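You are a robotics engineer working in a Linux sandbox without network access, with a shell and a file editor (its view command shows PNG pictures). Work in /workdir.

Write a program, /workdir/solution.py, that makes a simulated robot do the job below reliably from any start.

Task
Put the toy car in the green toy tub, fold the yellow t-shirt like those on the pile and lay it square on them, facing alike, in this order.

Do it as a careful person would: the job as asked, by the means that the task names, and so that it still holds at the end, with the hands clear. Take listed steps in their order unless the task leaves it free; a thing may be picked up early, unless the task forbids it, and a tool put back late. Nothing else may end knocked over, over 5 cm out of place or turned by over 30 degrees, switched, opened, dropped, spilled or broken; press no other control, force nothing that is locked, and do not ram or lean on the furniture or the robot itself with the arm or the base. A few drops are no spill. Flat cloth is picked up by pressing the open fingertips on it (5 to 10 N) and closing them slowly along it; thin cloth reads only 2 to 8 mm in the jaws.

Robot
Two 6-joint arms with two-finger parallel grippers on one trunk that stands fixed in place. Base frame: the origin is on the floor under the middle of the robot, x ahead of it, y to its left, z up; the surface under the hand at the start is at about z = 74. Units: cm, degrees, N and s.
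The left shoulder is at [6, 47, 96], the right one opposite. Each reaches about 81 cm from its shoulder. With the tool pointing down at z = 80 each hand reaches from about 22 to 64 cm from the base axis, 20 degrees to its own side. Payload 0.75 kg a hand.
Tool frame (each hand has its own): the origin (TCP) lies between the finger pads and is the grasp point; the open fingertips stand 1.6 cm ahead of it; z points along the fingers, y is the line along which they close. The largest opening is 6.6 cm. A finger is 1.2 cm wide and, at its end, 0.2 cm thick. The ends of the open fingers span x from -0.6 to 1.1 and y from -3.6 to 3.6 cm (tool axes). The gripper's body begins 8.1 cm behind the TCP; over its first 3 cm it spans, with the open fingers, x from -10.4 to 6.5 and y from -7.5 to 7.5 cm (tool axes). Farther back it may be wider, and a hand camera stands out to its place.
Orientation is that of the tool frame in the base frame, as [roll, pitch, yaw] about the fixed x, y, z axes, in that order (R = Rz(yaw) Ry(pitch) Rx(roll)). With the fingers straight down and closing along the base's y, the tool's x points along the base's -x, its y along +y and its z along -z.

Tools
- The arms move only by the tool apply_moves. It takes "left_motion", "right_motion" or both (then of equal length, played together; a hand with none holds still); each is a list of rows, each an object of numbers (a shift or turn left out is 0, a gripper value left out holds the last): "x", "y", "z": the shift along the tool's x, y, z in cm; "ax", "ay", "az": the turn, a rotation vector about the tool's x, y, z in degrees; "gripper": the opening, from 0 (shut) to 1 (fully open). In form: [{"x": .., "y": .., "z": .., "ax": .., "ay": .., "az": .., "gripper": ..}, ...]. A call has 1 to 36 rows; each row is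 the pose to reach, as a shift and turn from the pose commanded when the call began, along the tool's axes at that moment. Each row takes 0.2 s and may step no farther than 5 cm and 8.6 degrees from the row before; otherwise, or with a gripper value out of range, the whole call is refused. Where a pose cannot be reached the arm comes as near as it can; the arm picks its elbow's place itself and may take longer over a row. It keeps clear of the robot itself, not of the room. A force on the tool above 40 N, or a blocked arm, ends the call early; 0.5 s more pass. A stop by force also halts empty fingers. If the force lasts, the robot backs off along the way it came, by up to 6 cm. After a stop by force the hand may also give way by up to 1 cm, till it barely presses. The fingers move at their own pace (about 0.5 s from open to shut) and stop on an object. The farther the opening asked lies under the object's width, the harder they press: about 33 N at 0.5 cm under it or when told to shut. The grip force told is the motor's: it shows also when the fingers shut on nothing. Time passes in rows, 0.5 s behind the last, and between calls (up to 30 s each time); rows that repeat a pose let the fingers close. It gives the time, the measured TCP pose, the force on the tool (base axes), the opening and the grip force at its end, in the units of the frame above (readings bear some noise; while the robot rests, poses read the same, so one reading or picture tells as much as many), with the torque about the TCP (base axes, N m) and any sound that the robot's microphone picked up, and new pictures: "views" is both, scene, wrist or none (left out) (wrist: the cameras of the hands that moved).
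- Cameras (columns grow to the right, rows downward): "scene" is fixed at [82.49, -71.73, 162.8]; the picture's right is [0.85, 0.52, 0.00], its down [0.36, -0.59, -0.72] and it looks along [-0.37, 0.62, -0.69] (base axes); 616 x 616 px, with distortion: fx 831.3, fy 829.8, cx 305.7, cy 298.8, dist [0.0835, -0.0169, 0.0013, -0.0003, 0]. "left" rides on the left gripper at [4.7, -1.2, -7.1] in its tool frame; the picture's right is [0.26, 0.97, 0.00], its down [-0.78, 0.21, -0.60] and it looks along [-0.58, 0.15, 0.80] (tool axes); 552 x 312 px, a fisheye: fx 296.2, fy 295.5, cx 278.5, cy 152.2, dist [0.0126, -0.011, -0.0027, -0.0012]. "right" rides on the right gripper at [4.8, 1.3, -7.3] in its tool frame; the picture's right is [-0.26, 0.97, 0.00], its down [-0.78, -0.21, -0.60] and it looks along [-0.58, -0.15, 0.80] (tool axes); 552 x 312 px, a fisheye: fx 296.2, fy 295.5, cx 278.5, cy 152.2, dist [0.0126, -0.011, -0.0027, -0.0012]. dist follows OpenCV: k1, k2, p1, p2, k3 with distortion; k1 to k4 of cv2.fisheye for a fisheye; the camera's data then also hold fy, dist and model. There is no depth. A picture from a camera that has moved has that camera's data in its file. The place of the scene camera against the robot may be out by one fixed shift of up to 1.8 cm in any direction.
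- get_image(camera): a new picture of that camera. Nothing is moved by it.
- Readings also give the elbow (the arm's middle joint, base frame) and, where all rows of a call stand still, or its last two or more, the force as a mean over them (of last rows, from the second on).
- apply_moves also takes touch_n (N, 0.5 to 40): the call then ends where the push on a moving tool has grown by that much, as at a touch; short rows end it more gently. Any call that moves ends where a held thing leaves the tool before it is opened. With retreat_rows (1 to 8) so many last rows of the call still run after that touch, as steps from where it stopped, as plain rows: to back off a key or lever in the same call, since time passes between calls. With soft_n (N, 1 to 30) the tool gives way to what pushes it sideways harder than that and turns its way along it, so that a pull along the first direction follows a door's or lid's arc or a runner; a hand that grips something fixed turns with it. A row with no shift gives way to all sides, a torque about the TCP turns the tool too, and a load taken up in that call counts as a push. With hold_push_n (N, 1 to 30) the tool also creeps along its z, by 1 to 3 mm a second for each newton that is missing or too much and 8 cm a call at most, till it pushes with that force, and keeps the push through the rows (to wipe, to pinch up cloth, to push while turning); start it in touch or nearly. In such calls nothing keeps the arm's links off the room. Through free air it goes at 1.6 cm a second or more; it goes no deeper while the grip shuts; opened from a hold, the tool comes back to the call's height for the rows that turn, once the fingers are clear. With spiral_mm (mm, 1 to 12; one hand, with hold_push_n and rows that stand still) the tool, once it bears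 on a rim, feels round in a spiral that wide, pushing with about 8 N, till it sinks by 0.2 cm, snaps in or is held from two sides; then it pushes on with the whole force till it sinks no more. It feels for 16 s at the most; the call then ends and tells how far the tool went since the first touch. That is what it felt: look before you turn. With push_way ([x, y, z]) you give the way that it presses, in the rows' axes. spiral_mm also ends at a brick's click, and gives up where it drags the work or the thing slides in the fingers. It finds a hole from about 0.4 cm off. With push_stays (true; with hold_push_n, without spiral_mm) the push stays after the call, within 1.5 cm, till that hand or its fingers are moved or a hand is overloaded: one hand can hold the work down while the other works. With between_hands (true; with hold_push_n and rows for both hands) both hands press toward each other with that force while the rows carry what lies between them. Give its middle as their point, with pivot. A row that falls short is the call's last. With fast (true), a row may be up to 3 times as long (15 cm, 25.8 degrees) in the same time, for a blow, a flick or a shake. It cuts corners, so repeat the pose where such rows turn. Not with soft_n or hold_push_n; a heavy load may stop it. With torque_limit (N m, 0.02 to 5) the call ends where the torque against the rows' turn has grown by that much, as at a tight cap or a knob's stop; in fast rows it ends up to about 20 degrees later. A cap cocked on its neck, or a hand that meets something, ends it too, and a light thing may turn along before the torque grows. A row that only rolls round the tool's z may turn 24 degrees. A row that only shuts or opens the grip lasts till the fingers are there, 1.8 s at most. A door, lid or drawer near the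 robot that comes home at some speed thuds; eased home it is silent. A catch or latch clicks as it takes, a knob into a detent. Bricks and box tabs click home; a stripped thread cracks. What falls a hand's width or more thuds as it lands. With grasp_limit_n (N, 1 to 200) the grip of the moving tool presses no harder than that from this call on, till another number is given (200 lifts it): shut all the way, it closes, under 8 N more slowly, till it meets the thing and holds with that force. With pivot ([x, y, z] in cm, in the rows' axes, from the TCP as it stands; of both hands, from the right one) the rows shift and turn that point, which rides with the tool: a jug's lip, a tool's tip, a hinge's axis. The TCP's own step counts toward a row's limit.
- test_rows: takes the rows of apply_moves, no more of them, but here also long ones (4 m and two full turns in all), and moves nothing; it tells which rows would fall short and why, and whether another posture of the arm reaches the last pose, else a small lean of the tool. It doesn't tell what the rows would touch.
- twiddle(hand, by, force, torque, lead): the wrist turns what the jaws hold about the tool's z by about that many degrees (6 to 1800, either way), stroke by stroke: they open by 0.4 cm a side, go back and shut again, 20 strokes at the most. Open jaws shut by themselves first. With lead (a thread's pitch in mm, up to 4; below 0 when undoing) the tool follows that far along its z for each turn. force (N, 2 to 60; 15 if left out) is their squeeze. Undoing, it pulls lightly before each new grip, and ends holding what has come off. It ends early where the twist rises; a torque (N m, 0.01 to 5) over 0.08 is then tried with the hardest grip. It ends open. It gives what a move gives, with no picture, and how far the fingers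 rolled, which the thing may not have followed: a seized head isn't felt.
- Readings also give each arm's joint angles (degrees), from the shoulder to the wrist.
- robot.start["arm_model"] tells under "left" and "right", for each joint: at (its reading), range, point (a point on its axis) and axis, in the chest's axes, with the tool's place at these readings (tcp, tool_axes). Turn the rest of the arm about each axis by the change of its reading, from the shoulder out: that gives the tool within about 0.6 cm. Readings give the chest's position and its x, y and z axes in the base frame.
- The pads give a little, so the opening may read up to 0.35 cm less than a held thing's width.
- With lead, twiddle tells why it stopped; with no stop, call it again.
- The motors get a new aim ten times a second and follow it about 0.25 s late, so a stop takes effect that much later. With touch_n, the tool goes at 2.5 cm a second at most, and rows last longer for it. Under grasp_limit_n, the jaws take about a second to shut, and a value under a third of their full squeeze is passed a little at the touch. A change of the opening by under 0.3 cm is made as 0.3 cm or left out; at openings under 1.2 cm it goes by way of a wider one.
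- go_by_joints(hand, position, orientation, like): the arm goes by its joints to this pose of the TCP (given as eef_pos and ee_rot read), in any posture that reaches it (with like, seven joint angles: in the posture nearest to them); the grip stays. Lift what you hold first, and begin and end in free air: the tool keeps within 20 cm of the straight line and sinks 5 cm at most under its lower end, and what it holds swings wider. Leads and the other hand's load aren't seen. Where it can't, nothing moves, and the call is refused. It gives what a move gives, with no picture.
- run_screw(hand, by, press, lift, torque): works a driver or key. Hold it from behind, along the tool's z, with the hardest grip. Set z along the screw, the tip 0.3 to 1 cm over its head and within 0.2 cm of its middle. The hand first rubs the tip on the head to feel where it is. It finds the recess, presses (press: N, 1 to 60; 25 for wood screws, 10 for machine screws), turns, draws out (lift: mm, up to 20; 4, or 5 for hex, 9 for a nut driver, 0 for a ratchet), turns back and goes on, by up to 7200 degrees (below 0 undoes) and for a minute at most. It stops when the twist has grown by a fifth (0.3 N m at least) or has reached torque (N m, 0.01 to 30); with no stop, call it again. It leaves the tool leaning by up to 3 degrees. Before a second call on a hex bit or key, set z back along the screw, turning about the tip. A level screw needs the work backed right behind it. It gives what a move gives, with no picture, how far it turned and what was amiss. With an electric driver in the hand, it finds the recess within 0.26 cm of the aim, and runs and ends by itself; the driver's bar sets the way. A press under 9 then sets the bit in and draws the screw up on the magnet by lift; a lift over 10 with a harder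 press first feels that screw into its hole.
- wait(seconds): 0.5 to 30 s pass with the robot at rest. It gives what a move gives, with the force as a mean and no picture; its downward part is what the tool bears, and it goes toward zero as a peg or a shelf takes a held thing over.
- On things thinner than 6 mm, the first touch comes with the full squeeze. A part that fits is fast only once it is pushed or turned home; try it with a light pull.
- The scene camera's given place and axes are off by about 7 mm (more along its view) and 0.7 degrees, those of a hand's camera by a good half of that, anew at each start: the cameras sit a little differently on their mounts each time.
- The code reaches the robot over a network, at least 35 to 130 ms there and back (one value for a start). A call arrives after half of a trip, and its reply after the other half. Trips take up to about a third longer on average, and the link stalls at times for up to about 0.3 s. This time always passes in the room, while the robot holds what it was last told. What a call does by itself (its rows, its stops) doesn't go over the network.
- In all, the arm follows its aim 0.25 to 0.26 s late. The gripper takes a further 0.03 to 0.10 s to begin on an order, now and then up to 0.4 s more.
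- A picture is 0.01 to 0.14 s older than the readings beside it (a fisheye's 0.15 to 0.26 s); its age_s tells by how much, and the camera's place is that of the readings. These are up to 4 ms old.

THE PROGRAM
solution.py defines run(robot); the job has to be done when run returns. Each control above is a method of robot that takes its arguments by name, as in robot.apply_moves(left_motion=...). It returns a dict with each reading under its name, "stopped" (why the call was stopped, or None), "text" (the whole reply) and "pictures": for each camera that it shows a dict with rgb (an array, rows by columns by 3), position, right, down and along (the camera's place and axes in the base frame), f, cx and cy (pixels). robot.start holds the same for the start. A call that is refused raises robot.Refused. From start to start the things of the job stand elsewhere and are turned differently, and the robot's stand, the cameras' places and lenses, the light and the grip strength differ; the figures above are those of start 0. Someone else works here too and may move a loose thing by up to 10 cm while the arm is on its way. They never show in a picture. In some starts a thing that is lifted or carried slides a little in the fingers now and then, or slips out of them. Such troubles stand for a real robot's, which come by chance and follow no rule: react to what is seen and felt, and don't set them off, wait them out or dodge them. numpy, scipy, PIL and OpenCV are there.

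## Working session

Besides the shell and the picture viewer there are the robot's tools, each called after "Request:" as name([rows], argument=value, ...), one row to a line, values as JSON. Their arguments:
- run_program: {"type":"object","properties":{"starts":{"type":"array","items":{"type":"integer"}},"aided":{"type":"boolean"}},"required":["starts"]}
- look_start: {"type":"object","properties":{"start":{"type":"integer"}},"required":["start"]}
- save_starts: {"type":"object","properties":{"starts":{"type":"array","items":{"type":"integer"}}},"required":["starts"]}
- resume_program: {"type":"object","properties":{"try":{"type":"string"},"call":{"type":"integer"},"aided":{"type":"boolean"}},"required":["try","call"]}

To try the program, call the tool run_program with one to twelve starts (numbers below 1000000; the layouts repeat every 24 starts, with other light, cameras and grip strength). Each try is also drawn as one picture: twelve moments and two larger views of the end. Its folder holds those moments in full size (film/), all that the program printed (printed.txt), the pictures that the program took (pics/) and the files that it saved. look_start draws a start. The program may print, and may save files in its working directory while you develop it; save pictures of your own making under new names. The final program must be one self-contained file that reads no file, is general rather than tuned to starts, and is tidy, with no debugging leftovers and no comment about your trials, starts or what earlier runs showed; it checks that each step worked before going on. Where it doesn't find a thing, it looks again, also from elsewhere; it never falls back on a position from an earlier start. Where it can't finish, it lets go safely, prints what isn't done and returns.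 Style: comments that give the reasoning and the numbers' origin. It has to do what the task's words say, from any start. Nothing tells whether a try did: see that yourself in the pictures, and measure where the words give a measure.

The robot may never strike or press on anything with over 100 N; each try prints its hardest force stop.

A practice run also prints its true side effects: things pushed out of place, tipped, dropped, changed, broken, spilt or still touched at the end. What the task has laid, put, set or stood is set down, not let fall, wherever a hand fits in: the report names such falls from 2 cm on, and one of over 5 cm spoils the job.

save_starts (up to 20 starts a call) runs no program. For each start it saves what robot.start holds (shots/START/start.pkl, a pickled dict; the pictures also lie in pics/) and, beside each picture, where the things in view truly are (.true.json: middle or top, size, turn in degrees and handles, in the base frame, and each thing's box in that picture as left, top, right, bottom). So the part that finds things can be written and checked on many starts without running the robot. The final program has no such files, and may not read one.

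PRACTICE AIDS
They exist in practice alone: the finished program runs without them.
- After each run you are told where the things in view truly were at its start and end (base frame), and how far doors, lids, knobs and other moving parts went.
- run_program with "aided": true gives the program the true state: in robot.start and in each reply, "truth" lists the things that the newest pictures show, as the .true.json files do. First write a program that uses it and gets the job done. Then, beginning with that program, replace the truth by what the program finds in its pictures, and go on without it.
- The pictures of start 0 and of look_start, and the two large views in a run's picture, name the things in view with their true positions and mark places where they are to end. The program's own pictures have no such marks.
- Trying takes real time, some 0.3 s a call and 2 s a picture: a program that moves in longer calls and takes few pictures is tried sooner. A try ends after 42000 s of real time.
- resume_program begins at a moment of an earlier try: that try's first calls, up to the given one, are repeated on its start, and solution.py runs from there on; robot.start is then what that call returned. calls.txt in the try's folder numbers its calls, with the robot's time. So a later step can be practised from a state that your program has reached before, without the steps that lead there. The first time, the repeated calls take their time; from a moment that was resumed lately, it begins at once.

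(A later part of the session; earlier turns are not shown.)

```bash
cd /workdir && cat dev/src/e_shirt.py dev/src/f_run.py dev/src/z_dev.py
```

```text
# ---------------------------------------------------------------- the shirt

CLOTH = TABLE + 0.25        # top of the flat shirt
# The flat shirt's outline as measured on it: `a` from the middle of the hem, `b` across.
SHIRT = mirrored([(0, 0), (0, 16.62), (26.4, 16.6), (24.9, 20.5), (34.3, 26.4), (39.85, 16.7),
                  (44.3, 6.3), (45.1, 5.45), (43.8, 2.9), (43.55, 0)])
SLEEVES = {-1: SHIRT[2:6], 1: SHIRT[14:18]}     # by side: -1 is right, 1 is left
COLLAR = SHIRT[6:14]
# A shirt of the pile, about its middle: the same collar at the far end of a rounded rectangle.
FOLDED = mirrored([(0, 0), (0, 8.4), (1.0, 9.45), (20.3, 9.45), (22.1, 6.3), (22.9, 5.45),
                   (21.6, 2.9), (21.35, 0)]) - [PILE.length / 2, 0]
STATIONS = np.arange(2.0, 41.0, 4.0)            # where along the shirt its side edges are measured


def side_profile(edge, frame, side, stations):
    """How far out the cloth reaches on that side at each station; nan where it isn't seen."""
    points, normals = frame.local(edge[0]), edge[1] @ frame.axes.T
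    points = points[(side * normals[:, 1] > 0.4) & (np.abs(points[:, 1]) < 32)]
    groups = [side * points[np.abs(points[:, 0] - a) < 2, 1] for a in stations]
    return np.array([np.percentile(group, 75) if len(group) > 3 else np.nan for group in groups])


def end_of(edge, frame, way, across=(0, 7)):
    """Where the cloth ends toward `way` (1 far, -1 near) in a band of |b|; nan if it isn't seen."""
    points, normals = frame.local(edge[0]), edge[1] @ frame.axes.T
    band = (np.abs(points[:, 1]) >= across[0]) & (np.abs(points[:, 1]) <= across[1])
    ends = points[(way * normals[:, 0] > 0.5) & band & (np.abs(points[:, 0] - 22) < 45), 0]
    return float(np.median(ends)) if len(ends) > 5 else np.nan


def centred(edge, frame, stations):
    """The frame moved onto the line midway between the two side edges."""
    for _ in range(2):
        middle = (side_profile(edge, frame, 1, stations) - side_profile(edge, frame, -1, stations)) / 2
        seen = np.isfinite(middle)
        if seen.sum() >= 3:
            slope, offset = theilslopes(middle[seen], stations[seen])[:2]
            frame = frame.moved(0, offset, np.degrees(np.arctan(slope)))
    return frame


class ShirtJob:
    """Folds the shirt and lays it on the pile."""

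    PINCH = 3.5     # opening for a pinch: under 3 cm the cloth stays flat between the fingertips
    MARGIN = 0.8    # the outer fingertip stands this far inside the edge; both have to be on cloth
    ROLL = 45.0     # the hand rolls over with a flap, so that the pinched end lies down too

    def __init__(self, arm, scene, shirt):
        self.arm, self.scene, self.shirt = arm, scene, shirt
        self.outline = SHIRT        # the part of the outline that still lies as it is known
        self.table_edge = min(shirt.at(*corner)[0] for corner in SHIRT)     # no nearer than this
        self.pile = None

    def run(self):
        self.find_pile()
        self.fold_side(-1)
        self.draw_near()
        self.fold_side(1)
        self.fold_hem()
        self.carry()
        self.inspect()

    # -- looking

    def find_pile(self):
        """The pile's frame: at its middle, `a` toward the collar."""
        views = [self.scene.picture(), self.arm.picture()]
        frame, view = PILE.locate(self.arm, views + SURVEY_VIEWS, 44)
        edge = seen_edge([view], "blue", PILE.height)
        fits = [register(FOLDED, edge, frame.moved(0, 0, turn), 3.0) for turn in (0, 90, 180, 270)]
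        self.pile = max(fits, key=lambda fit: fit[1])[0]
        log('PILE', self.pile.origin, self.pile.yaw, np.array([fit[1] for fit in fits])); dev_truth('folded blue t-shirt')  #DEV
        dev_top('pile', view, self.pile, (-17, 17, -17, 17), PILE.height, .1, np.vstack([np.linspace(p, q, 5) for p, q in zip(FOLDED, FOLDED[1:])]))  #DEV

    def look_at(self, a, b, distance=50.0):
        return self.arm.look(self.shirt.at(a, b), self.shirt.yaw, distance, 12)

    def track(self, *views):
        """Follow the shirt's sliding. Returns its seen edge."""
        edge = seen_edge(views, "yellow", CLOTH + 0.1)
        self.shirt, share = register(self.outline, edge, self.shirt)
        log('TRACK', self.shirt.origin, self.shirt.yaw, share); dev_truth('yellow t-shirt', self.shirt)  #DEV
        return edge

    # -- handling cloth

    def set_on(self, point, yaw, opening, force):
        """Press the open fingertips on the cloth, the jaws closing across the azimuth `yaw`."""
        arm = self.arm
        tip, axes = arm.level_stance(point + 0.4 * UP, yaw)
        arm.travel(arm.raised((tip, axes), tip[2] + 4), opening=opening)
        arm.move((tip + 0.3 * UP, axes), step=2, rest=1)
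        aim = tip + 0.3 * UP + arm.shortfall(tip) * [1, 1, 0]
        # The push builds up with a time constant of about a second, and not while the jaws shut.
        arm.move((aim, axes), rest=9, **arm.pushing(force))

    def holds(self):
        """Two plies of cloth read 0.2 in the jaws, empty jaws 0."""
        return self.arm.opening() > 0.08

    def pinch(self, point, yaw, opening=PINCH, force=6):
        """Pinch up a ridge of cloth. Returns where the fingertips stood, or None after a miss."""
        arm = self.arm
        self.set_on(point, yaw, opening, force)
        if not arm.stay(6, opening=0, grasp_limit_n=30, **arm.pushing(force)):
            arm.stay(4)             # the rising ridge can be taken for a lost grip, which ends the call
        tip, axes = arm.pose()[0], arm.goal()[1]
        arm.move((np.append(arm.goal()[0][:2], tip[2] + 1.5), axes), step=1)
        for _ in range(2):          # jaws that dragged on the table stop short: shut them anew
            if arm.squeeze() < 15:
                arm.stay(1, opening=0.55)
                arm.stay(2, opening=0)
        log('PINCH off', tip - point, arm.opening(), arm.squeeze())  #DEV
        return tip if self.holds() else None

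    def lead(self, poses, step=2.0, turn=7.0):
        """Lead the held cloth through the poses. Returns whether it is still held."""
        for _ in range(3):
            if self.arm.move(*poses, step=step, turn=turn) or not self.holds():
                break
            here = self.arm.pose()[0]
            nearest = int(np.argmin([np.linalg.norm(tip - here) for tip, _ in poses]))
            poses = poses[min(nearest + 1, len(poses) - 1):]
        return self.holds()

    def let_go(self, comb=None):
        """Open, and draw the fingers off along their length."""
        arm = self.arm
        arm.stay(3, opening=3.0)
        tip, axes = arm.goal()
        if comb is not None:
            tip = tip + comb
        way = [arm.tilted(point, axes)[1] for point in (tip, tip - 4 * axes[:, 2], tip - 4 * axes[:, 2] + 4 * UP)]
        arm.move(*[pose for pose in way if pose], step=2)

    def turn_over(self, start, end, height, yaws, roll):
        """The poses of an arch from `start` to `end`, along which the hand yaws and rolls."""
        return [self.arm.stance(start + (end - start) * t + UP * height * min(1, 1.15 * np.sin(np.pi * t)),
                                yaws[0] + (yaws[1] - yaws[0]) * t, roll * min(1, 1.3 * t))
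                for t in np.linspace(0, 1, 13)[2:]]

    # -- folding

    def fold_side(self, side):
        """Turn the hem's corner over, then lead the sleeve across, which takes the side along."""
        self.turn_corner(side)
        self.outline = SHIRT[6:] if side < 0 else np.vstack([self.right_fold, COLLAR])
        self.turn_sleeve(side)
        view = self.look_at(19, 4 if side < 0 else 0)
        edge = self.track(view)
        profile = side_profile(edge, self.shirt, side, STATIONS)
        log('PROFILE', side, profile.round(1).tolist()); dev_top('side%d' % side, view, self.shirt)  #DEV
        if side < 0:
            seen = np.isfinite(profile)
            self.right_fold = np.vstack([(0, 0), (0, 1 - profile[seen][0]), np.c_[STATIONS, -profile][seen]])
            self.outline = np.vstack([self.right_fold, SHIRT[6:]])

    def turn_corner(self, side):
        shirt = self.shirt
        for _ in range(3):
            start = self.pinch(shirt.at(P['ca'], side * (SHIRT[-2, 1] - self.MARGIN - self.PINCH / 2)), shirt.yaw)
            if start is not None:
                break
        else:
            raise Unfinished("the hem's corner could not be pinched")
        end = shirt.at(P['ca'], side * P['cb', side], TABLE + 2)
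        self.lead(self.turn_over(start, end, P['ch'], (shirt.yaw, shirt.yaw), side * self.ROLL), step=1.5)
        self.let_go()

    def turn_sleeve(self, side):
        for _ in range(3):
            views = self.look_at(19, 4 if side < 0 else 0), self.look_at(32, side * 15, 38)
            edge = self.track(*views)
            sleeve, share = register(SLEEVES[side], edge, self.shirt)
            log('SLEEVE', self.shirt.local(sleeve.at(30, side * 23)), sleeve.yaw - self.shirt.yaw, share, 'prof', side_profile(edge, self.shirt, side, STATIONS[:6]).round(1).tolist()); dev_top('corner%d' % side, views[0], self.shirt)  #DEV
            low, high = np.abs(SHIRT[3:5])
            cuff = Frame(low + 0.8 * (high - low), azimuth(high - low))
            grasp, inner = cuff.at(0, -self.MARGIN - self.PINCH / 2), cuff.at(0, -self.MARGIN - self.PINCH)
            start = self.pinch(sleeve.at(grasp[0], side * grasp[1]), sleeve.yaw + side * cuff.yaw)
            if start is not None:
                break
        else:
            raise Unfinished("the sleeve could not be pinched")
        end = self.shirt.at(inner[0] + P['da', side], side * (2 * P['bf', side] - inner[1]), TABLE + 2.2)
        yaws = self.shirt.yaw + side * cuff.yaw * np.array([1, -1])
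        self.lead(self.turn_over(start, end, P['hk', side] * np.linalg.norm(end - start) / 2, yaws, side * self.ROLL))
        self.let_go()

    def draw_near(self):
        """Slide the shirt to the right until its left cuff is in easy reach, or the pile is near."""
        arm = self.arm
        for _ in range(3):
            cuff = (self.shirt.at(31, 21) - arm.shoulder)[:2]
            wanted = cuff[1] - np.sqrt(max(66.0 ** 2 - cuff[0] ** 2, 0))
            corners = self.shirt.local([self.pile.at(a, b) for a, b in FOLDED])
            room = -corners[:, 1].max() - PILE.width / 2 - 5
            log('DRAG wanted', wanted, 'room', room)  #DEV
            way = min(wanted, room)
            if way < 2.5:
                return
            self.set_on(self.shirt.at(20.5, 6), self.shirt.yaw + 90, JAWS, P['df'])
            start, (tip, axes) = arm.pose()[0], arm.goal()
            arm.move((tip - (way + 1) * heading(90), axes), step=0.8, **arm.pushing(P['df']))
            slid = arm.pose()[0] - start
            arm.move((arm.pose()[0] + 4 * UP, axes), step=1.5)
            self.shirt = Frame(self.shirt.origin + slid[:2], self.shirt.yaw)
            log('slid', slid, self.shirt.origin)  #DEV
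            view = self.look_at(19, 4)
            self.track(view)
            dev_top('drag', view, self.shirt)  #DEV

    def fold_hem(self):
        """Lead the hem up to the collar, after drawing the collar into reach by it."""
        arm = self.arm
        for _ in range(3):
            view = self.look_at(17, 0)
            edge = seen_edge([view], "yellow", CLOTH + 0.2)
            strip = centred(edge, self.shirt, STATIONS)
            self.shirt = strip = strip.moved(end_of(edge, strip, -1, (0, 5)), 0)
            neck = end_of(edge, strip, 1, (0, 3))
            log('STRIP neck', neck, 'width', (side_profile(edge, strip, 1, STATIONS) + side_profile(edge, strip, -1, STATIONS)).round(1).tolist()); dev_top('strip', view, strip); dev_truth('yellow t-shirt', strip)  #DEV
            start = self.pinch(strip.at(self.MARGIN + P['hw'] / 2, 0), strip.yaw + 90, P['hw'])
            if start is not None:
                break
        else:
            raise Unfinished("the hem could not be pinched")
        inner = self.MARGIN + P['hw']
        goal = neck - inner + P['hd']
        pull = np.linalg.norm((strip.at(goal, 0) - arm.shoulder)[:2]) - 50
        pull = float(np.clip(min(pull, start[0] - 19, 16), 0, None))
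        log('PULL', pull)  #DEV
        lifted = start - pull * strip.ahead + 4 * UP
        end = strip.at(goal - pull, 0, TABLE + 3)
        yaw = strip.yaw + 90
        self.lead([arm.stance(start + 3 * UP, yaw), arm.stance(lifted, yaw)], step=1.5)
        self.lead(self.turn_over(lifted, end, P['hh'], (yaw, yaw), P['hr']))
        self.scene.picture()  #DEV
        self.let_go(P['comb'] * strip.ahead)
        self.shirt = strip.moved(21.7 - pull, 0)

    def measure_packet(self, height):
        view = self.arm.look(self.shirt.at(10, 0, height), self.shirt.yaw, 44, 5)
        edge = seen_edge([view], "yellow", height)
        stations = np.arange(3.0, 20.0, 3.0)
        packet = centred(edge, self.shirt, stations)
        self.shirt = packet = packet.moved(end_of(edge, packet, -1), 0)
        log('PACKET', packet.origin, packet.yaw, 'length', end_of(edge, packet, 1, (4, 6.5)), 'width', (side_profile(edge, packet, 1, stations) + side_profile(edge, packet, -1, stations)).round(1).tolist()); dev_truth('yellow t-shirt', packet)  #DEV
        dev_top('packet', view, packet, (-6, 30, -18, 18), height, .1); self.scene.picture()  #DEV

    def carry(self):
        """Lift the packet by its fold, turn it about, and drag it down onto the pile."""
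        arm = self.arm
        self.find_pile()
        for _ in range(3):
            self.measure_packet(TABLE + 1)
            packet = self.shirt
            start = self.pinch(packet.at(P['fm'] + P['fw'] / 2, 0, TABLE + 1.5), packet.yaw + 90, P['fw'], P['ff'])
            if start is not None:
                break
        else:
            raise Unfinished("the folded shirt could not be pinched")
        pile, top, yaw = self.pile, TABLE + 4.2, packet.yaw + 90
        hang = packet.at(14, 0, top + 25)
        self.lead([arm.stance(point, yaw) for point in (packet.at(5, 0, TABLE + 9), packet.at(11, 0, TABLE + 20), hang)])
        self.scene.picture()  #DEV
        over, turn = pile.at(P['x0'], 0, top + 25), wrap(pile.yaw - packet.yaw) - 180
        self.lead([arm.stance(hang + (over - hang) * t, yaw + turn * t) for t in np.linspace(0, 1, 13)[1:]], turn=5)
        self.scene.picture()  #DEV
        end = -PILE.length / 2 + P['x1']
        way = [(P['x0'] + (end - P['x0']) * t, 2.0 + 18.5 * (1 - t ** P['pw'])) for t in np.linspace(0, 1, 9)]
        poses = [arm.stance(pile.at(a, 0, top + z), yaw + turn, -P['lr'] * t) for (a, z), t in zip(way, np.linspace(0, 1, 9))]
        self.lead(poses[:5], step=1.5)
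        self.scene.picture()  #DEV
        self.lead(poses[5:], step=1.5)
        self.scene.picture()  #DEV
        self.let_go()
        self.shirt = pile.moved(-PILE.length / 2, 0)

    def inspect(self):
        self.measure_packet(TABLE + 5.2)
        log('RESULT', self.pile.local(self.shirt.origin) + [PILE.length / 2, 0], wrap(self.shirt.yaw - self.pile.yaw))  #DEV
        dev_top('end', self.arm.picture(), self.pile, (-18, 18, -18, 18), TABLE + 5.2, .1, np.vstack([np.linspace(p, q, 5) for p, q in zip(FOLDED, FOLDED[1:])]))  #DEV
        self.arm.look(self.pile.at(0, 0, TABLE + 5), self.pile.yaw - 70, 28, 62)  #DEV


# ---------------------------------------------------------------- the job

SURVEY_VIEWS = []


def survey(robot, left, right, scene):
    """Find the flat shirt, and use its known outline to calibrate both arms and the cameras."""
    views = [owner.view(robot.start) for owner in (scene, left, right)]
    shirt = whole_table(views, "yellow", CLOTH, 1.0).best_match(SHIRT)
    # Each joint's offset shows only if the views differ in that joint's angle.
    for a, b, turn, distance, slant in ((20, 0, 0, 48, 15), (28, 10, 35, 36, 30), (12, -10, 80, 36, 5), (30, -16, -35, 32, 5)):
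        views.append(right.look(shirt.at(a, b), shirt.yaw + turn, distance, slant))
    right.park()
    for a, b, turn, distance, slant in ((14, 10, -75, 38, 25), (28, 18, -25, 34, 10)):
        views.append(left.look(shirt.at(a, b), shirt.yaw + turn, distance, slant))
    shirt, misfits = calibrate(views, SHIRT, shirt, CLOTH)
    log('CALIB', np.round(misfits, 1), right.fault.round(1), shirt.origin, shirt.yaw); dev_truth('yellow t-shirt', shirt)  #DEV
    SURVEY_VIEWS[:] = views
    return shirt


def run(robot):
    dev_start(robot)  #DEV
    left, right, scene = Arm(robot, "left"), Arm(robot, "right"), SceneCamera(robot)
    try:
        shirt = survey(robot, left, right, scene)
        CarJob(left, scene).run()
        left.park()
        ShirtJob(right, scene, shirt).run()
        right.park()
    except Unfinished as trouble:
        print("Not done:", trouble)
        log('NOT DONE', trouble)  #DEV

# ---------------------------------------------------------------- dev only
import pickle, sys
_F = open('log.txt', 'w'); TRUTH = {}; LOG = []; NOW = [0.]
def log(*a): print(*[np.round(x, 2) if isinstance(x, (float, np.floating, np.ndarray)) else x for x in a], file=_F, flush=True)
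def take(r):
    for t in r.get('truth') or []: TRUTH[t['name']] = t
def dev_call(arm, pose, options):
    r = arm.reply; h = arm.side; take(r); NOW[0] = r['time']; LOG.append(0)
    f = sys._getframe(1); names = []
    while f and len(names) < 2:
        if f.f_code.co_name not in ('send', 'move', '<genexpr>', 'stay', 'travel'): names.append(f.f_code.co_name)
        f = f.f_back
    log(len(LOG), '<'.join(names), h[0], r['time'], np.round(pose[0], 1), 'err', np.round(arm.reading()[0] - pose[0], 1), 'F', r[h + '_force'], 'op', r[h + '_opening'], r[h + '_grasp_force'],
        (r['stopped'] or '')[:80], 'REACH' if 'out of reach' in r['text'] else '')
def dev_picture(arm, r): take(r); LOG.append(0)
def dev_top(name, view, frame, box=(-6, 50, -28, 28), z=74.5, res=.16, marks=()):
    A, B = np.meshgrid(np.arange(box[1], box[0], -res), np.arange(box[3], box[2], -res), indexing='ij')
    P = np.dstack([frame.origin + np.dstack([A, B]) @ frame.axes, np.full(A.shape, z)])
    im = np.ascontiguousarray(cv2.remap(view.rgb, view.pixels(P), None, cv2.INTER_CUBIC)[..., ::-1])
    for a, b in marks: cv2.circle(im, (int((box[3] - b) / res), int((box[1] - a) / res)), 1, (255, 0, 255), -1)
    cv2.imwrite('top_%03d_%s.png' % (len(LOG), name), im)
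def dev_truth(name, frame=None):
    t = TRUTH.get(name)
    if t: log('  TRUTH', name, {k: v for k, v in t.items() if k not in ('name', 'box', 'size', 'foot_top_z')})
    if t and frame is not None and 'neck' in t: log('  TRUTH local', 'neck', frame.local(t['neck']), 'own', frame.local(t.get('own_corners', t['corners'])).round(1).tolist())
P = {}
def dev_start(robot):
    take(robot.start); g = np.random.default_rng(int(robot.start['pictures']['scene']['rgb'].sum()) % 100003 + SEED)
    U = lambda a, b: round(float(g.uniform(a, b)), 2); C = lambda *v: v[int(g.integers(len(v)))]
    P.update(ca=3., ch=3., df=C(4, 7), hw=C(3.5, 4.5), hd=U(0, 1.5), hh=U(7, 11), hr=30, comb=C(0, 4), fm=C(.8, 1.5), fw=C(3.5, 5.), ff=C(6, 9), x0=U(13, 17), x1=1., pw=C(1.3, 2.), lr=C(20, 45))
    for s in (-1, 1): P.update({('cb', s): U(6.2, 8), ('da', s): U(-2.5, 0), ('bf', s): U(9.2, 10.2), ('hk', s): U(.4, .62)})
    log('PARAMS', P)
SEED = 0
```

```bash
cd /workdir && cat dev/src/c_vision.py dev/src/d_car.py
```

```text
# ---------------------------------------------------------------- seeing

class View:
    """A picture with its camera, placed by what its owner's `fault` is at the time of use."""

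    def __init__(self, picture, owner, gain):
        self.owner, self.gain = owner, gain
        self.rgb = picture["rgb"]  #DEV
        self.told = (np.array(picture["position"], float),
                     np.array([picture[name] for name in ("right", "down", "along")], float))
        self.focal = picture["f"]
        self.matrix = np.array([[picture["f"], 0, picture["cx"]], [0, picture["fy"], picture["cy"]], [0, 0, 1.0]])
        self.dist = np.array(picture["dist"], float)
        self.fisheye = picture["model"] == "fisheye"
        self.sort_colours(picture["rgb"])

    def sort_colours(self, rgb):
        """Sort the pixels by colour ratios, which shadows leave alone. In logarithms,
        green / blue is about 0.4 on wood and 1.0 on the shirt, red / green 0.25 on both,
        0.9 on red paint, -0.4 on the tub and -0.25 on the blue shirt."""
        red, green, blue = (cv2.GaussianBlur(rgb.astype(np.float32), (0, 0), 0.8) + 3).transpose(2, 0, 1)
        redness, yellowness = np.log(red / green), np.log(green / blue)
        bright = np.maximum(np.maximum(red, green), blue)
        warm = (redness > 0.03) & (redness < 0.5) & (bright > 50)
        values, limit = yellowness[warm & (yellowness > 0.2)], 0.68
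        for _ in range(5):      # the colour cast differs, so put the limit midway between the two
            low, high = values[values < limit], values[values > limit]
            if min(len(low), len(high)) > 500:
                limit = np.clip((np.median(low) + np.median(high)) / 2, 0.56, 0.8)
        masks = {"yellow": warm & (yellowness > limit),
                 "red": (redness > 0.62) & (yellowness < 0.75) & (bright > 45),
                 "green": (redness < -0.1) & (yellowness > 0.55) & (bright > 35),
                 "blue": (redness < -0.03) & (yellowness < -0.1) & (bright > 45)}
        self.masks = {name: cv2.morphologyEx(mask.astype(np.uint8), cv2.MORPH_OPEN, np.ones((3, 3)))
                      for name, mask in masks.items()}
        # The robot is dark grey. Where it shows, the picture tells nothing about the table.
        grey = (bright < 0.55 * np.percentile(bright, 75)) & (np.abs(redness) + np.abs(yellowness) < 0.75)
        dark = (grey | (bright < 35)) & ~(masks["blue"] & (yellowness < -0.2))
        self.hidden = cv2.morphologyEx(dark.astype(np.uint8), cv2.MORPH_OPEN, np.ones((5, 5)))
        self.hidden = cv2.dilate(self.hidden, np.ones((9, 9)))
        self.hidden[:3] = self.hidden[-3:] = self.hidden[:, :3] = self.hidden[:, -3:] = 1

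    def camera(self):
        error = self.gain @ self.owner.fault
        return self.told[0] + error[:3], self.told[1] @ turned(error[3:]).T

    def rays(self, pixels):
        """Unit rays in the camera's axes."""
        pixels = np.asarray(pixels, float).reshape(-1, 1, 2)
        undistort = cv2.fisheye.undistortPoints if self.fisheye else cv2.undistortPoints
        rays = np.c_[undistort(pixels, self.matrix, self.dist)[:, 0], np.ones(len(pixels))]
        return rays / np.linalg.norm(rays, axis=1)[:, None]

    def ground(self, rays, height):
        """Where the rays meet the level plane at `height`, and how far off that is."""
        position, axes = self.camera()
        rays = rays @ axes
        ranges = (height - position[2]) / np.minimum(rays[:, 2], -0.05)
        return position[:2] + rays[:, :2] * ranges[:, None], ranges

    def pixels(self, points):
        """Where points of the room show in the picture; far outside it if they don't."""
        position, axes = self.camera()
        local = (points.reshape(-1, 3) - position) @ axes.T
        outside = local[:, 2] < (0.4 if self.fisheye else 0.8) * np.linalg.norm(local, axis=1)
        local[outside] = UP
        project = cv2.fisheye.projectPoints if self.fisheye else cv2.projectPoints
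        pixels = project(local[:, None], np.zeros(3), np.zeros(3), self.matrix, self.dist)[0][:, 0]
        pixels[outside] = -1000
        return pixels.reshape(*points.shape[:-1], 2).astype(np.float32)

    def border(self, colour):
        """Rays through the outer border of the colour's patches, and through pixels just outside it."""
        mask = self.masks[colour]
        contours = [c[:, 0] for c in cv2.findContours(mask, cv2.RETR_EXTERNAL, cv2.CHAIN_APPROX_NONE)[0]
                    if cv2.contourArea(c) > 200]
        inner, outer = [np.zeros((0, 2))], [np.zeros((0, 2))]
        for contour in contours:
            along = np.roll(contour, -3, 0) - np.roll(contour, 3, 0) + 1e-3
            along /= np.linalg.norm(along, axis=1)[:, None]
            seen = self.hidden[contour[:, 1], contour[:, 0]] == 0
            # The border runs half a pixel outside the patch's last pixels.
            pixels = (contour + 0.5 * along[:, ::-1] * [-1, 1])[seen]
            inner.append(pixels)
            outer.append(pixels + along[seen])
        inner, outer = np.vstack(inner), np.vstack(outer)
        return (self.rays(inner), self.rays(outer)) if len(inner) else (np.zeros((0, 3)),) * 2

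    def on_plane(self, border, height):
        """A border's points on the plane at `height`, their outward normals and their ranges."""
        points, ranges = self.ground(border[0], height)
        along = self.ground(border[1], height)[0] - points
        return points, along[:, ::-1] * [1, -1] / (np.linalg.norm(along, axis=1)[:, None] + 1e-9), ranges


def seen_edge(views, colour, height):
    """The colour's border in all the views, as points on a level plane and outward normals."""
    parts = [view.on_plane(view.border(colour), height) for view in views]
    return np.vstack([part[0] for part in parts]), np.vstack([part[1] for part in parts])


class Plan:
    """The views' votes on a level grid: above 0 where the colour shows, below 0 where another does."""

    def __init__(self, views, colour, height, frame, half_size, cell):
        self.frame, self.cell = frame, cell
        self.half = np.round(np.array(half_size) / cell).astype(int)
        a, b = np.meshgrid(*(np.arange(-n, n + 1) * cell for n in self.half))
        points = np.dstack([frame.origin + np.dstack([a, b]) @ frame.axes, np.full(a.shape, height)])
        self.votes = np.zeros(a.shape, np.float32)
        for view in views:
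            vote = np.where(view.masks[colour], 1, np.where(view.hidden, 0, -1)).astype(np.float32)
            self.votes += cv2.remap(vote, view.pixels(points), None, cv2.INTER_NEAREST)

    def place(self, column, row, turn):
        return self.frame.moved(*(np.array([column, row]) - self.half) * self.cell, turn)

    def patches(self, gap):
        """(frame at the middle, along the long side; length; width; area) of each patch, with
        gaps up to `gap` wide closed."""
        kernel = cv2.getStructuringElement(cv2.MORPH_ELLIPSE, (int(gap / self.cell) | 1,) * 2)
        mask = cv2.morphologyEx((self.votes > 0).astype(np.uint8), cv2.MORPH_CLOSE, kernel)
        found = []
        for contour in cv2.findContours(mask, cv2.RETR_EXTERNAL, cv2.CHAIN_APPROX_NONE)[0]:
            middle, (length, width), turn = cv2.minAreaRect(contour)
            if width > length:
                length, width, turn = width, length, turn + 90
            found.append((self.place(*middle, turn), (length + 1) * self.cell, (width + 1) * self.cell,
                          cv2.contourArea(contour) * self.cell ** 2))
        return found

    def best_match(self, outline):
        """The frame in which the outline covers most of the colour and least of anything else."""
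        middle = outline.mean(0)
        radius = int(np.linalg.norm(outline - middle, axis=1).max() / self.cell) + 2
        votes = np.where(self.votes > 0, 2.0, np.sign(self.votes)).astype(np.float32)
        best = -np.inf, None
        for turn in range(0, 360, 4):
            corners = (outline - middle) @ Frame([0, 0], turn).axes / self.cell + radius
            shape = cv2.fillPoly(np.zeros((2 * radius + 1,) * 2, np.float32), [np.round(corners).astype(np.int32)], 1)
            _, score, _, place = cv2.minMaxLoc(cv2.filter2D(votes, -1, shape, borderType=cv2.BORDER_CONSTANT))
            if score > best[0]:
                best = score, self.place(*place, turn).moved(*-middle)
        return best[1]


def whole_table(views, colour, height, cell):
    """A plan of all that either hand can reach."""
    return Plan(views, colour, height, Frame([48, 0], 0), (40, 100), cell)


def calibrate(views, outline, frame, height):
    """Find the faults of the views' owners, and the frame of a flat yellow thing of known outline.

    Returns that frame and each view's remaining misfit in pixels.
    """
    owners = list(dict.fromkeys(view.owner for view in views))
    spread = np.concatenate([owner.spread for owner in owners])
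    cuts = np.cumsum([len(owner.spread) for owner in owners])[:-1]
    borders = [(view, view.border("yellow")) for view in views]
    borders = [(view, [rays[::len(rays) // 70 + 1] for rays in border])
               for view, border in borders if len(border[0]) > 60]

    def misfits(guess):
        for owner, fault in zip(owners, np.split(guess[3:] * spread, cuts)):
            owner.fault = fault
        place, found = frame.moved(*guess[:3]), []
        for view, border in borders:
            points, normals, ranges = view.on_plane(border, height)
            distance, _, offset = nearest_pieces(outline, place.local(points), normals @ place.axes.T)
            found.append(np.sign(offset) * distance * view.focal / ranges)
        return found

    def residuals(guess, scale):
        pixels = np.concatenate(misfits(guess))
        softened = np.sign(pixels) * scale * np.sqrt(np.log1p((pixels / scale) ** 2))
        return np.append(softened / 3, guess[3:])   # neighbouring points share their error: 3 px each

    if not borders:
        return frame, [np.inf]
    guess = np.zeros(3 + len(spread))
    for scale in (15, 5, 1.5):      # 4 degrees at the wrist are 20 px; strays are weighed down by steps
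        guess = least_squares(residuals, guess, args=(scale,), max_nfev=12, ftol=1e-3).x
    return frame.moved(*guess[:3]), [float(np.median(np.abs(misfit))) for misfit in misfits(guess)]


# ---------------------------------------------------------------- the things

class Kind:
    """A thing that is found by its colour: the height at which its silhouette is widest, and
    the silhouette's size from above."""

    def __init__(self, name, colour, height, length, width):
        self.name, self.colour, self.height, self.length, self.width = name, colour, height, length, width

    def spot(self, views, arm, slack):
        """The frame of the patch in the arm's range whose size is right within `slack`, or None."""
        best = slack, None
        for frame, length, width, area in whole_table(views, self.colour, self.height, 0.2).patches(1.2):
            misfit = abs(length - self.length) + abs(width - self.width)
            if (misfit < best[0] and area > 0.4 * length * width
                    and np.linalg.norm(frame.origin - arm.shoulder[:2]) < 85):
                best = misfit, frame
        return best[1]

    def locate(self, arm, views, distance):
        """Find the thing roughly in the views or by searching, then measure it from above."""
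        size = self.length + self.width
        guess = self.spot(views, arm, 0.55 * size)      # a slanted or partial view distorts it
        for target in ([guess.origin] if guess else []) + search_places(arm):
            for _ in range(3):
                outward = azimuth(np.append(target, 0) - arm.shoulder)
                view = arm.look(np.append(target, self.height), outward, distance)
                frame = self.spot([view], arm, 0.7 * size)
                if frame is None:
                    break
                centred, target = np.linalg.norm(frame.origin - target) < 3, frame.origin
                if centred and self.spot([view], arm, 0.22 * size):
                    return frame, view
        raise Unfinished("the %s was not found" % self.name)


def search_places(arm):
    """Spots that together show all of the table that the arm reaches."""
    side = np.sign(arm.shoulder[1])
    return [np.array([x, side * y]) for y in (15, 35, 55, 75, -5) for x in (35, 55)]


# Sizes as measured on the things. Of the car only the red body counts, without the wheels.
CAR = Kind("toy car", "red", TABLE + 2.7, 8.8, 2.9)
TUB = Kind("green tub", "green", TABLE + 4.3, 15.0, 10.0)
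PILE = Kind("pile of shirts", "blue", TABLE + 3.7, 22.9, 18.9)


# ---------------------------------------------------------------- the car

class CarJob:
    """Puts the car in the tub."""

    HOLD = 1.3      # fingertips over the car's foot: the pads then lie on its sides, between the wheels
    FLOOR = 0.4     # thickness of the tub's floor

    def __init__(self, arm, scene):
        self.arm, self.scene = arm, scene

    def run(self):
        """Look, and act on what is seen, until the car is seen in the tub."""
        for _ in range(7):
            before = self.scene.picture()
            tub, view = TUB.locate(self.arm, [before], 30)
            dev_top('tub', view, tub, (-12, 12, -12, 12), TUB.height, .1); log('TUB', tub.origin, tub.yaw); dev_truth('green toy tub')  #DEV
            if self.holds_car(tub, view):
                return
            car, seen = CAR.locate(self.arm, [view, before], 22)
            dev_top('car', seen, car, (-12, 12, -12, 12), CAR.height, .1); log('CAR', car.origin, car.yaw); dev_truth('toy car')  #DEV
            pick, place = self.plan(car, tub)
            if self.pick_up(car, pick):
                self.deliver(pick, place, before)
        raise Unfinished("the car could not be put in the tub")

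    def holds_car(self, tub, view):
        """Whether the car lies in the tub: to lie on its floor, it can be off its middle by
        3 cm along it and 2.5 cm across."""
        car = CAR.spot([view], self.arm, 5.0)
        return car is not None and bool(np.all(np.abs(tub.local(car.origin)) < [3.2, 2.8]))

    def plan(self, car, tub):
        """Poses for taking the car and for setting it down along the tub.

        A lean along the car, kept in both, adds reach and leaves the car level. Any other tilt
        tips the car in the jaws, so it counts five times as much.
        """
        def best(tip, yaws, lean):
            options = [(self.arm.tilted(tip, tool(yaw, lean), 58.5), cost) for yaw, cost in yaws]
            return min(((5 * tilt + cost, pose) for (tilt, pose), cost in options), key=lambda o: o[0])

        car_yaws = [(car.yaw + flip, 0) for flip in (0, 180)]
        tub_yaws = [(tub.yaw + flip + skew, abs(skew)) for flip in (0, 180) for skew in (0, -12, 12)]
        plans = []
        for lean in range(-32, 33, 8):
            pick = best(car.at(0, 0, TABLE + self.HOLD), car_yaws, lean)
            place = best(tub.at(0, 0, TABLE + self.HOLD + self.FLOOR), tub_yaws, lean)
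            plans.append((pick[0] + place[0] + abs(lean), pick[1], place[1]))
        cost, pick, place = min(plans, key=lambda plan: plan[0])
        log('PLAN cost', cost)  #DEV
        if cost > 200:
            raise Unfinished("the car or the tub is out of the left hand's reach")
        return pick, place

    def hover(self, pose, height):
        """Stop over the pose; returns the pose, corrected for what the hand is off sideways."""
        above = self.arm.raised(pose, pose[0][2] + height)
        self.arm.travel(above)
        return pose[0] + self.arm.shortfall(above[0]) * [0.7, 0.7, 0], pose[1]

    def descend(self, pose):
        """Go down gently. Returns whether the hand got there without meeting anything."""
        self.arm.move(pose, step=0.5, touch_n=12)
        left = self.arm.pose()[0][2] - pose[0][2]
        if 0.3 < left < 1.5:        # friction holds the hand back on its way down
            self.arm.move((self.arm.goal()[0] - left * UP, pose[1]), step=0.3)
        return left < 1.5

    def withdraw(self):
        self.arm.move(self.arm.raised(self.arm.goal(), TABLE + 11), step=2.5)

    def pick_up(self, car, pose):
        """Returns whether the car hangs in the jaws."""
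        pose = self.hover(pose, 6.0)
        # Someone may have moved the car meanwhile: it has to show between the fingers.
        votes = Plan([self.arm.picture()], "red", CAR.height, car, (3.5, 1.0), 0.2).votes
        log('car share', float((votes > 0).mean()), float((votes < 0).mean()))  #DEV
        if (votes < 0).sum() > 0.6 * (votes > 0).sum():
            return False
        if self.descend(pose):
            self.arm.stay(4, opening=0, grasp_limit_n=30)
        self.withdraw()
        return self.arm.grip == 0 and self.arm.opening() > 1.5

    def deliver(self, pick, place, before):
        """Set the car down in the tub, or where it stood if the tub is no longer there."""
        pose = self.hover(place, 7.0)
        if self.arm.opening() < 1.5:        # it has slipped out; the next look finds it
            return
        was = cv2.dilate(before.masks["green"] | before.hidden, np.ones((9, 9)))
        now = self.scene.picture().masks["green"]
        log('tub share outside', float((now & ~was & 1).sum() / max(1, now.sum())))  #DEV
        if (now > was).sum() > 0.05 * now.sum() or not self.descend(pose):
            self.withdraw()
            self.descend(self.hover(pick, 7.0))
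        self.arm.stay(3, opening=self.arm.opening() + 1.4)      # no wider: the tub's walls are near
        self.withdraw()
```

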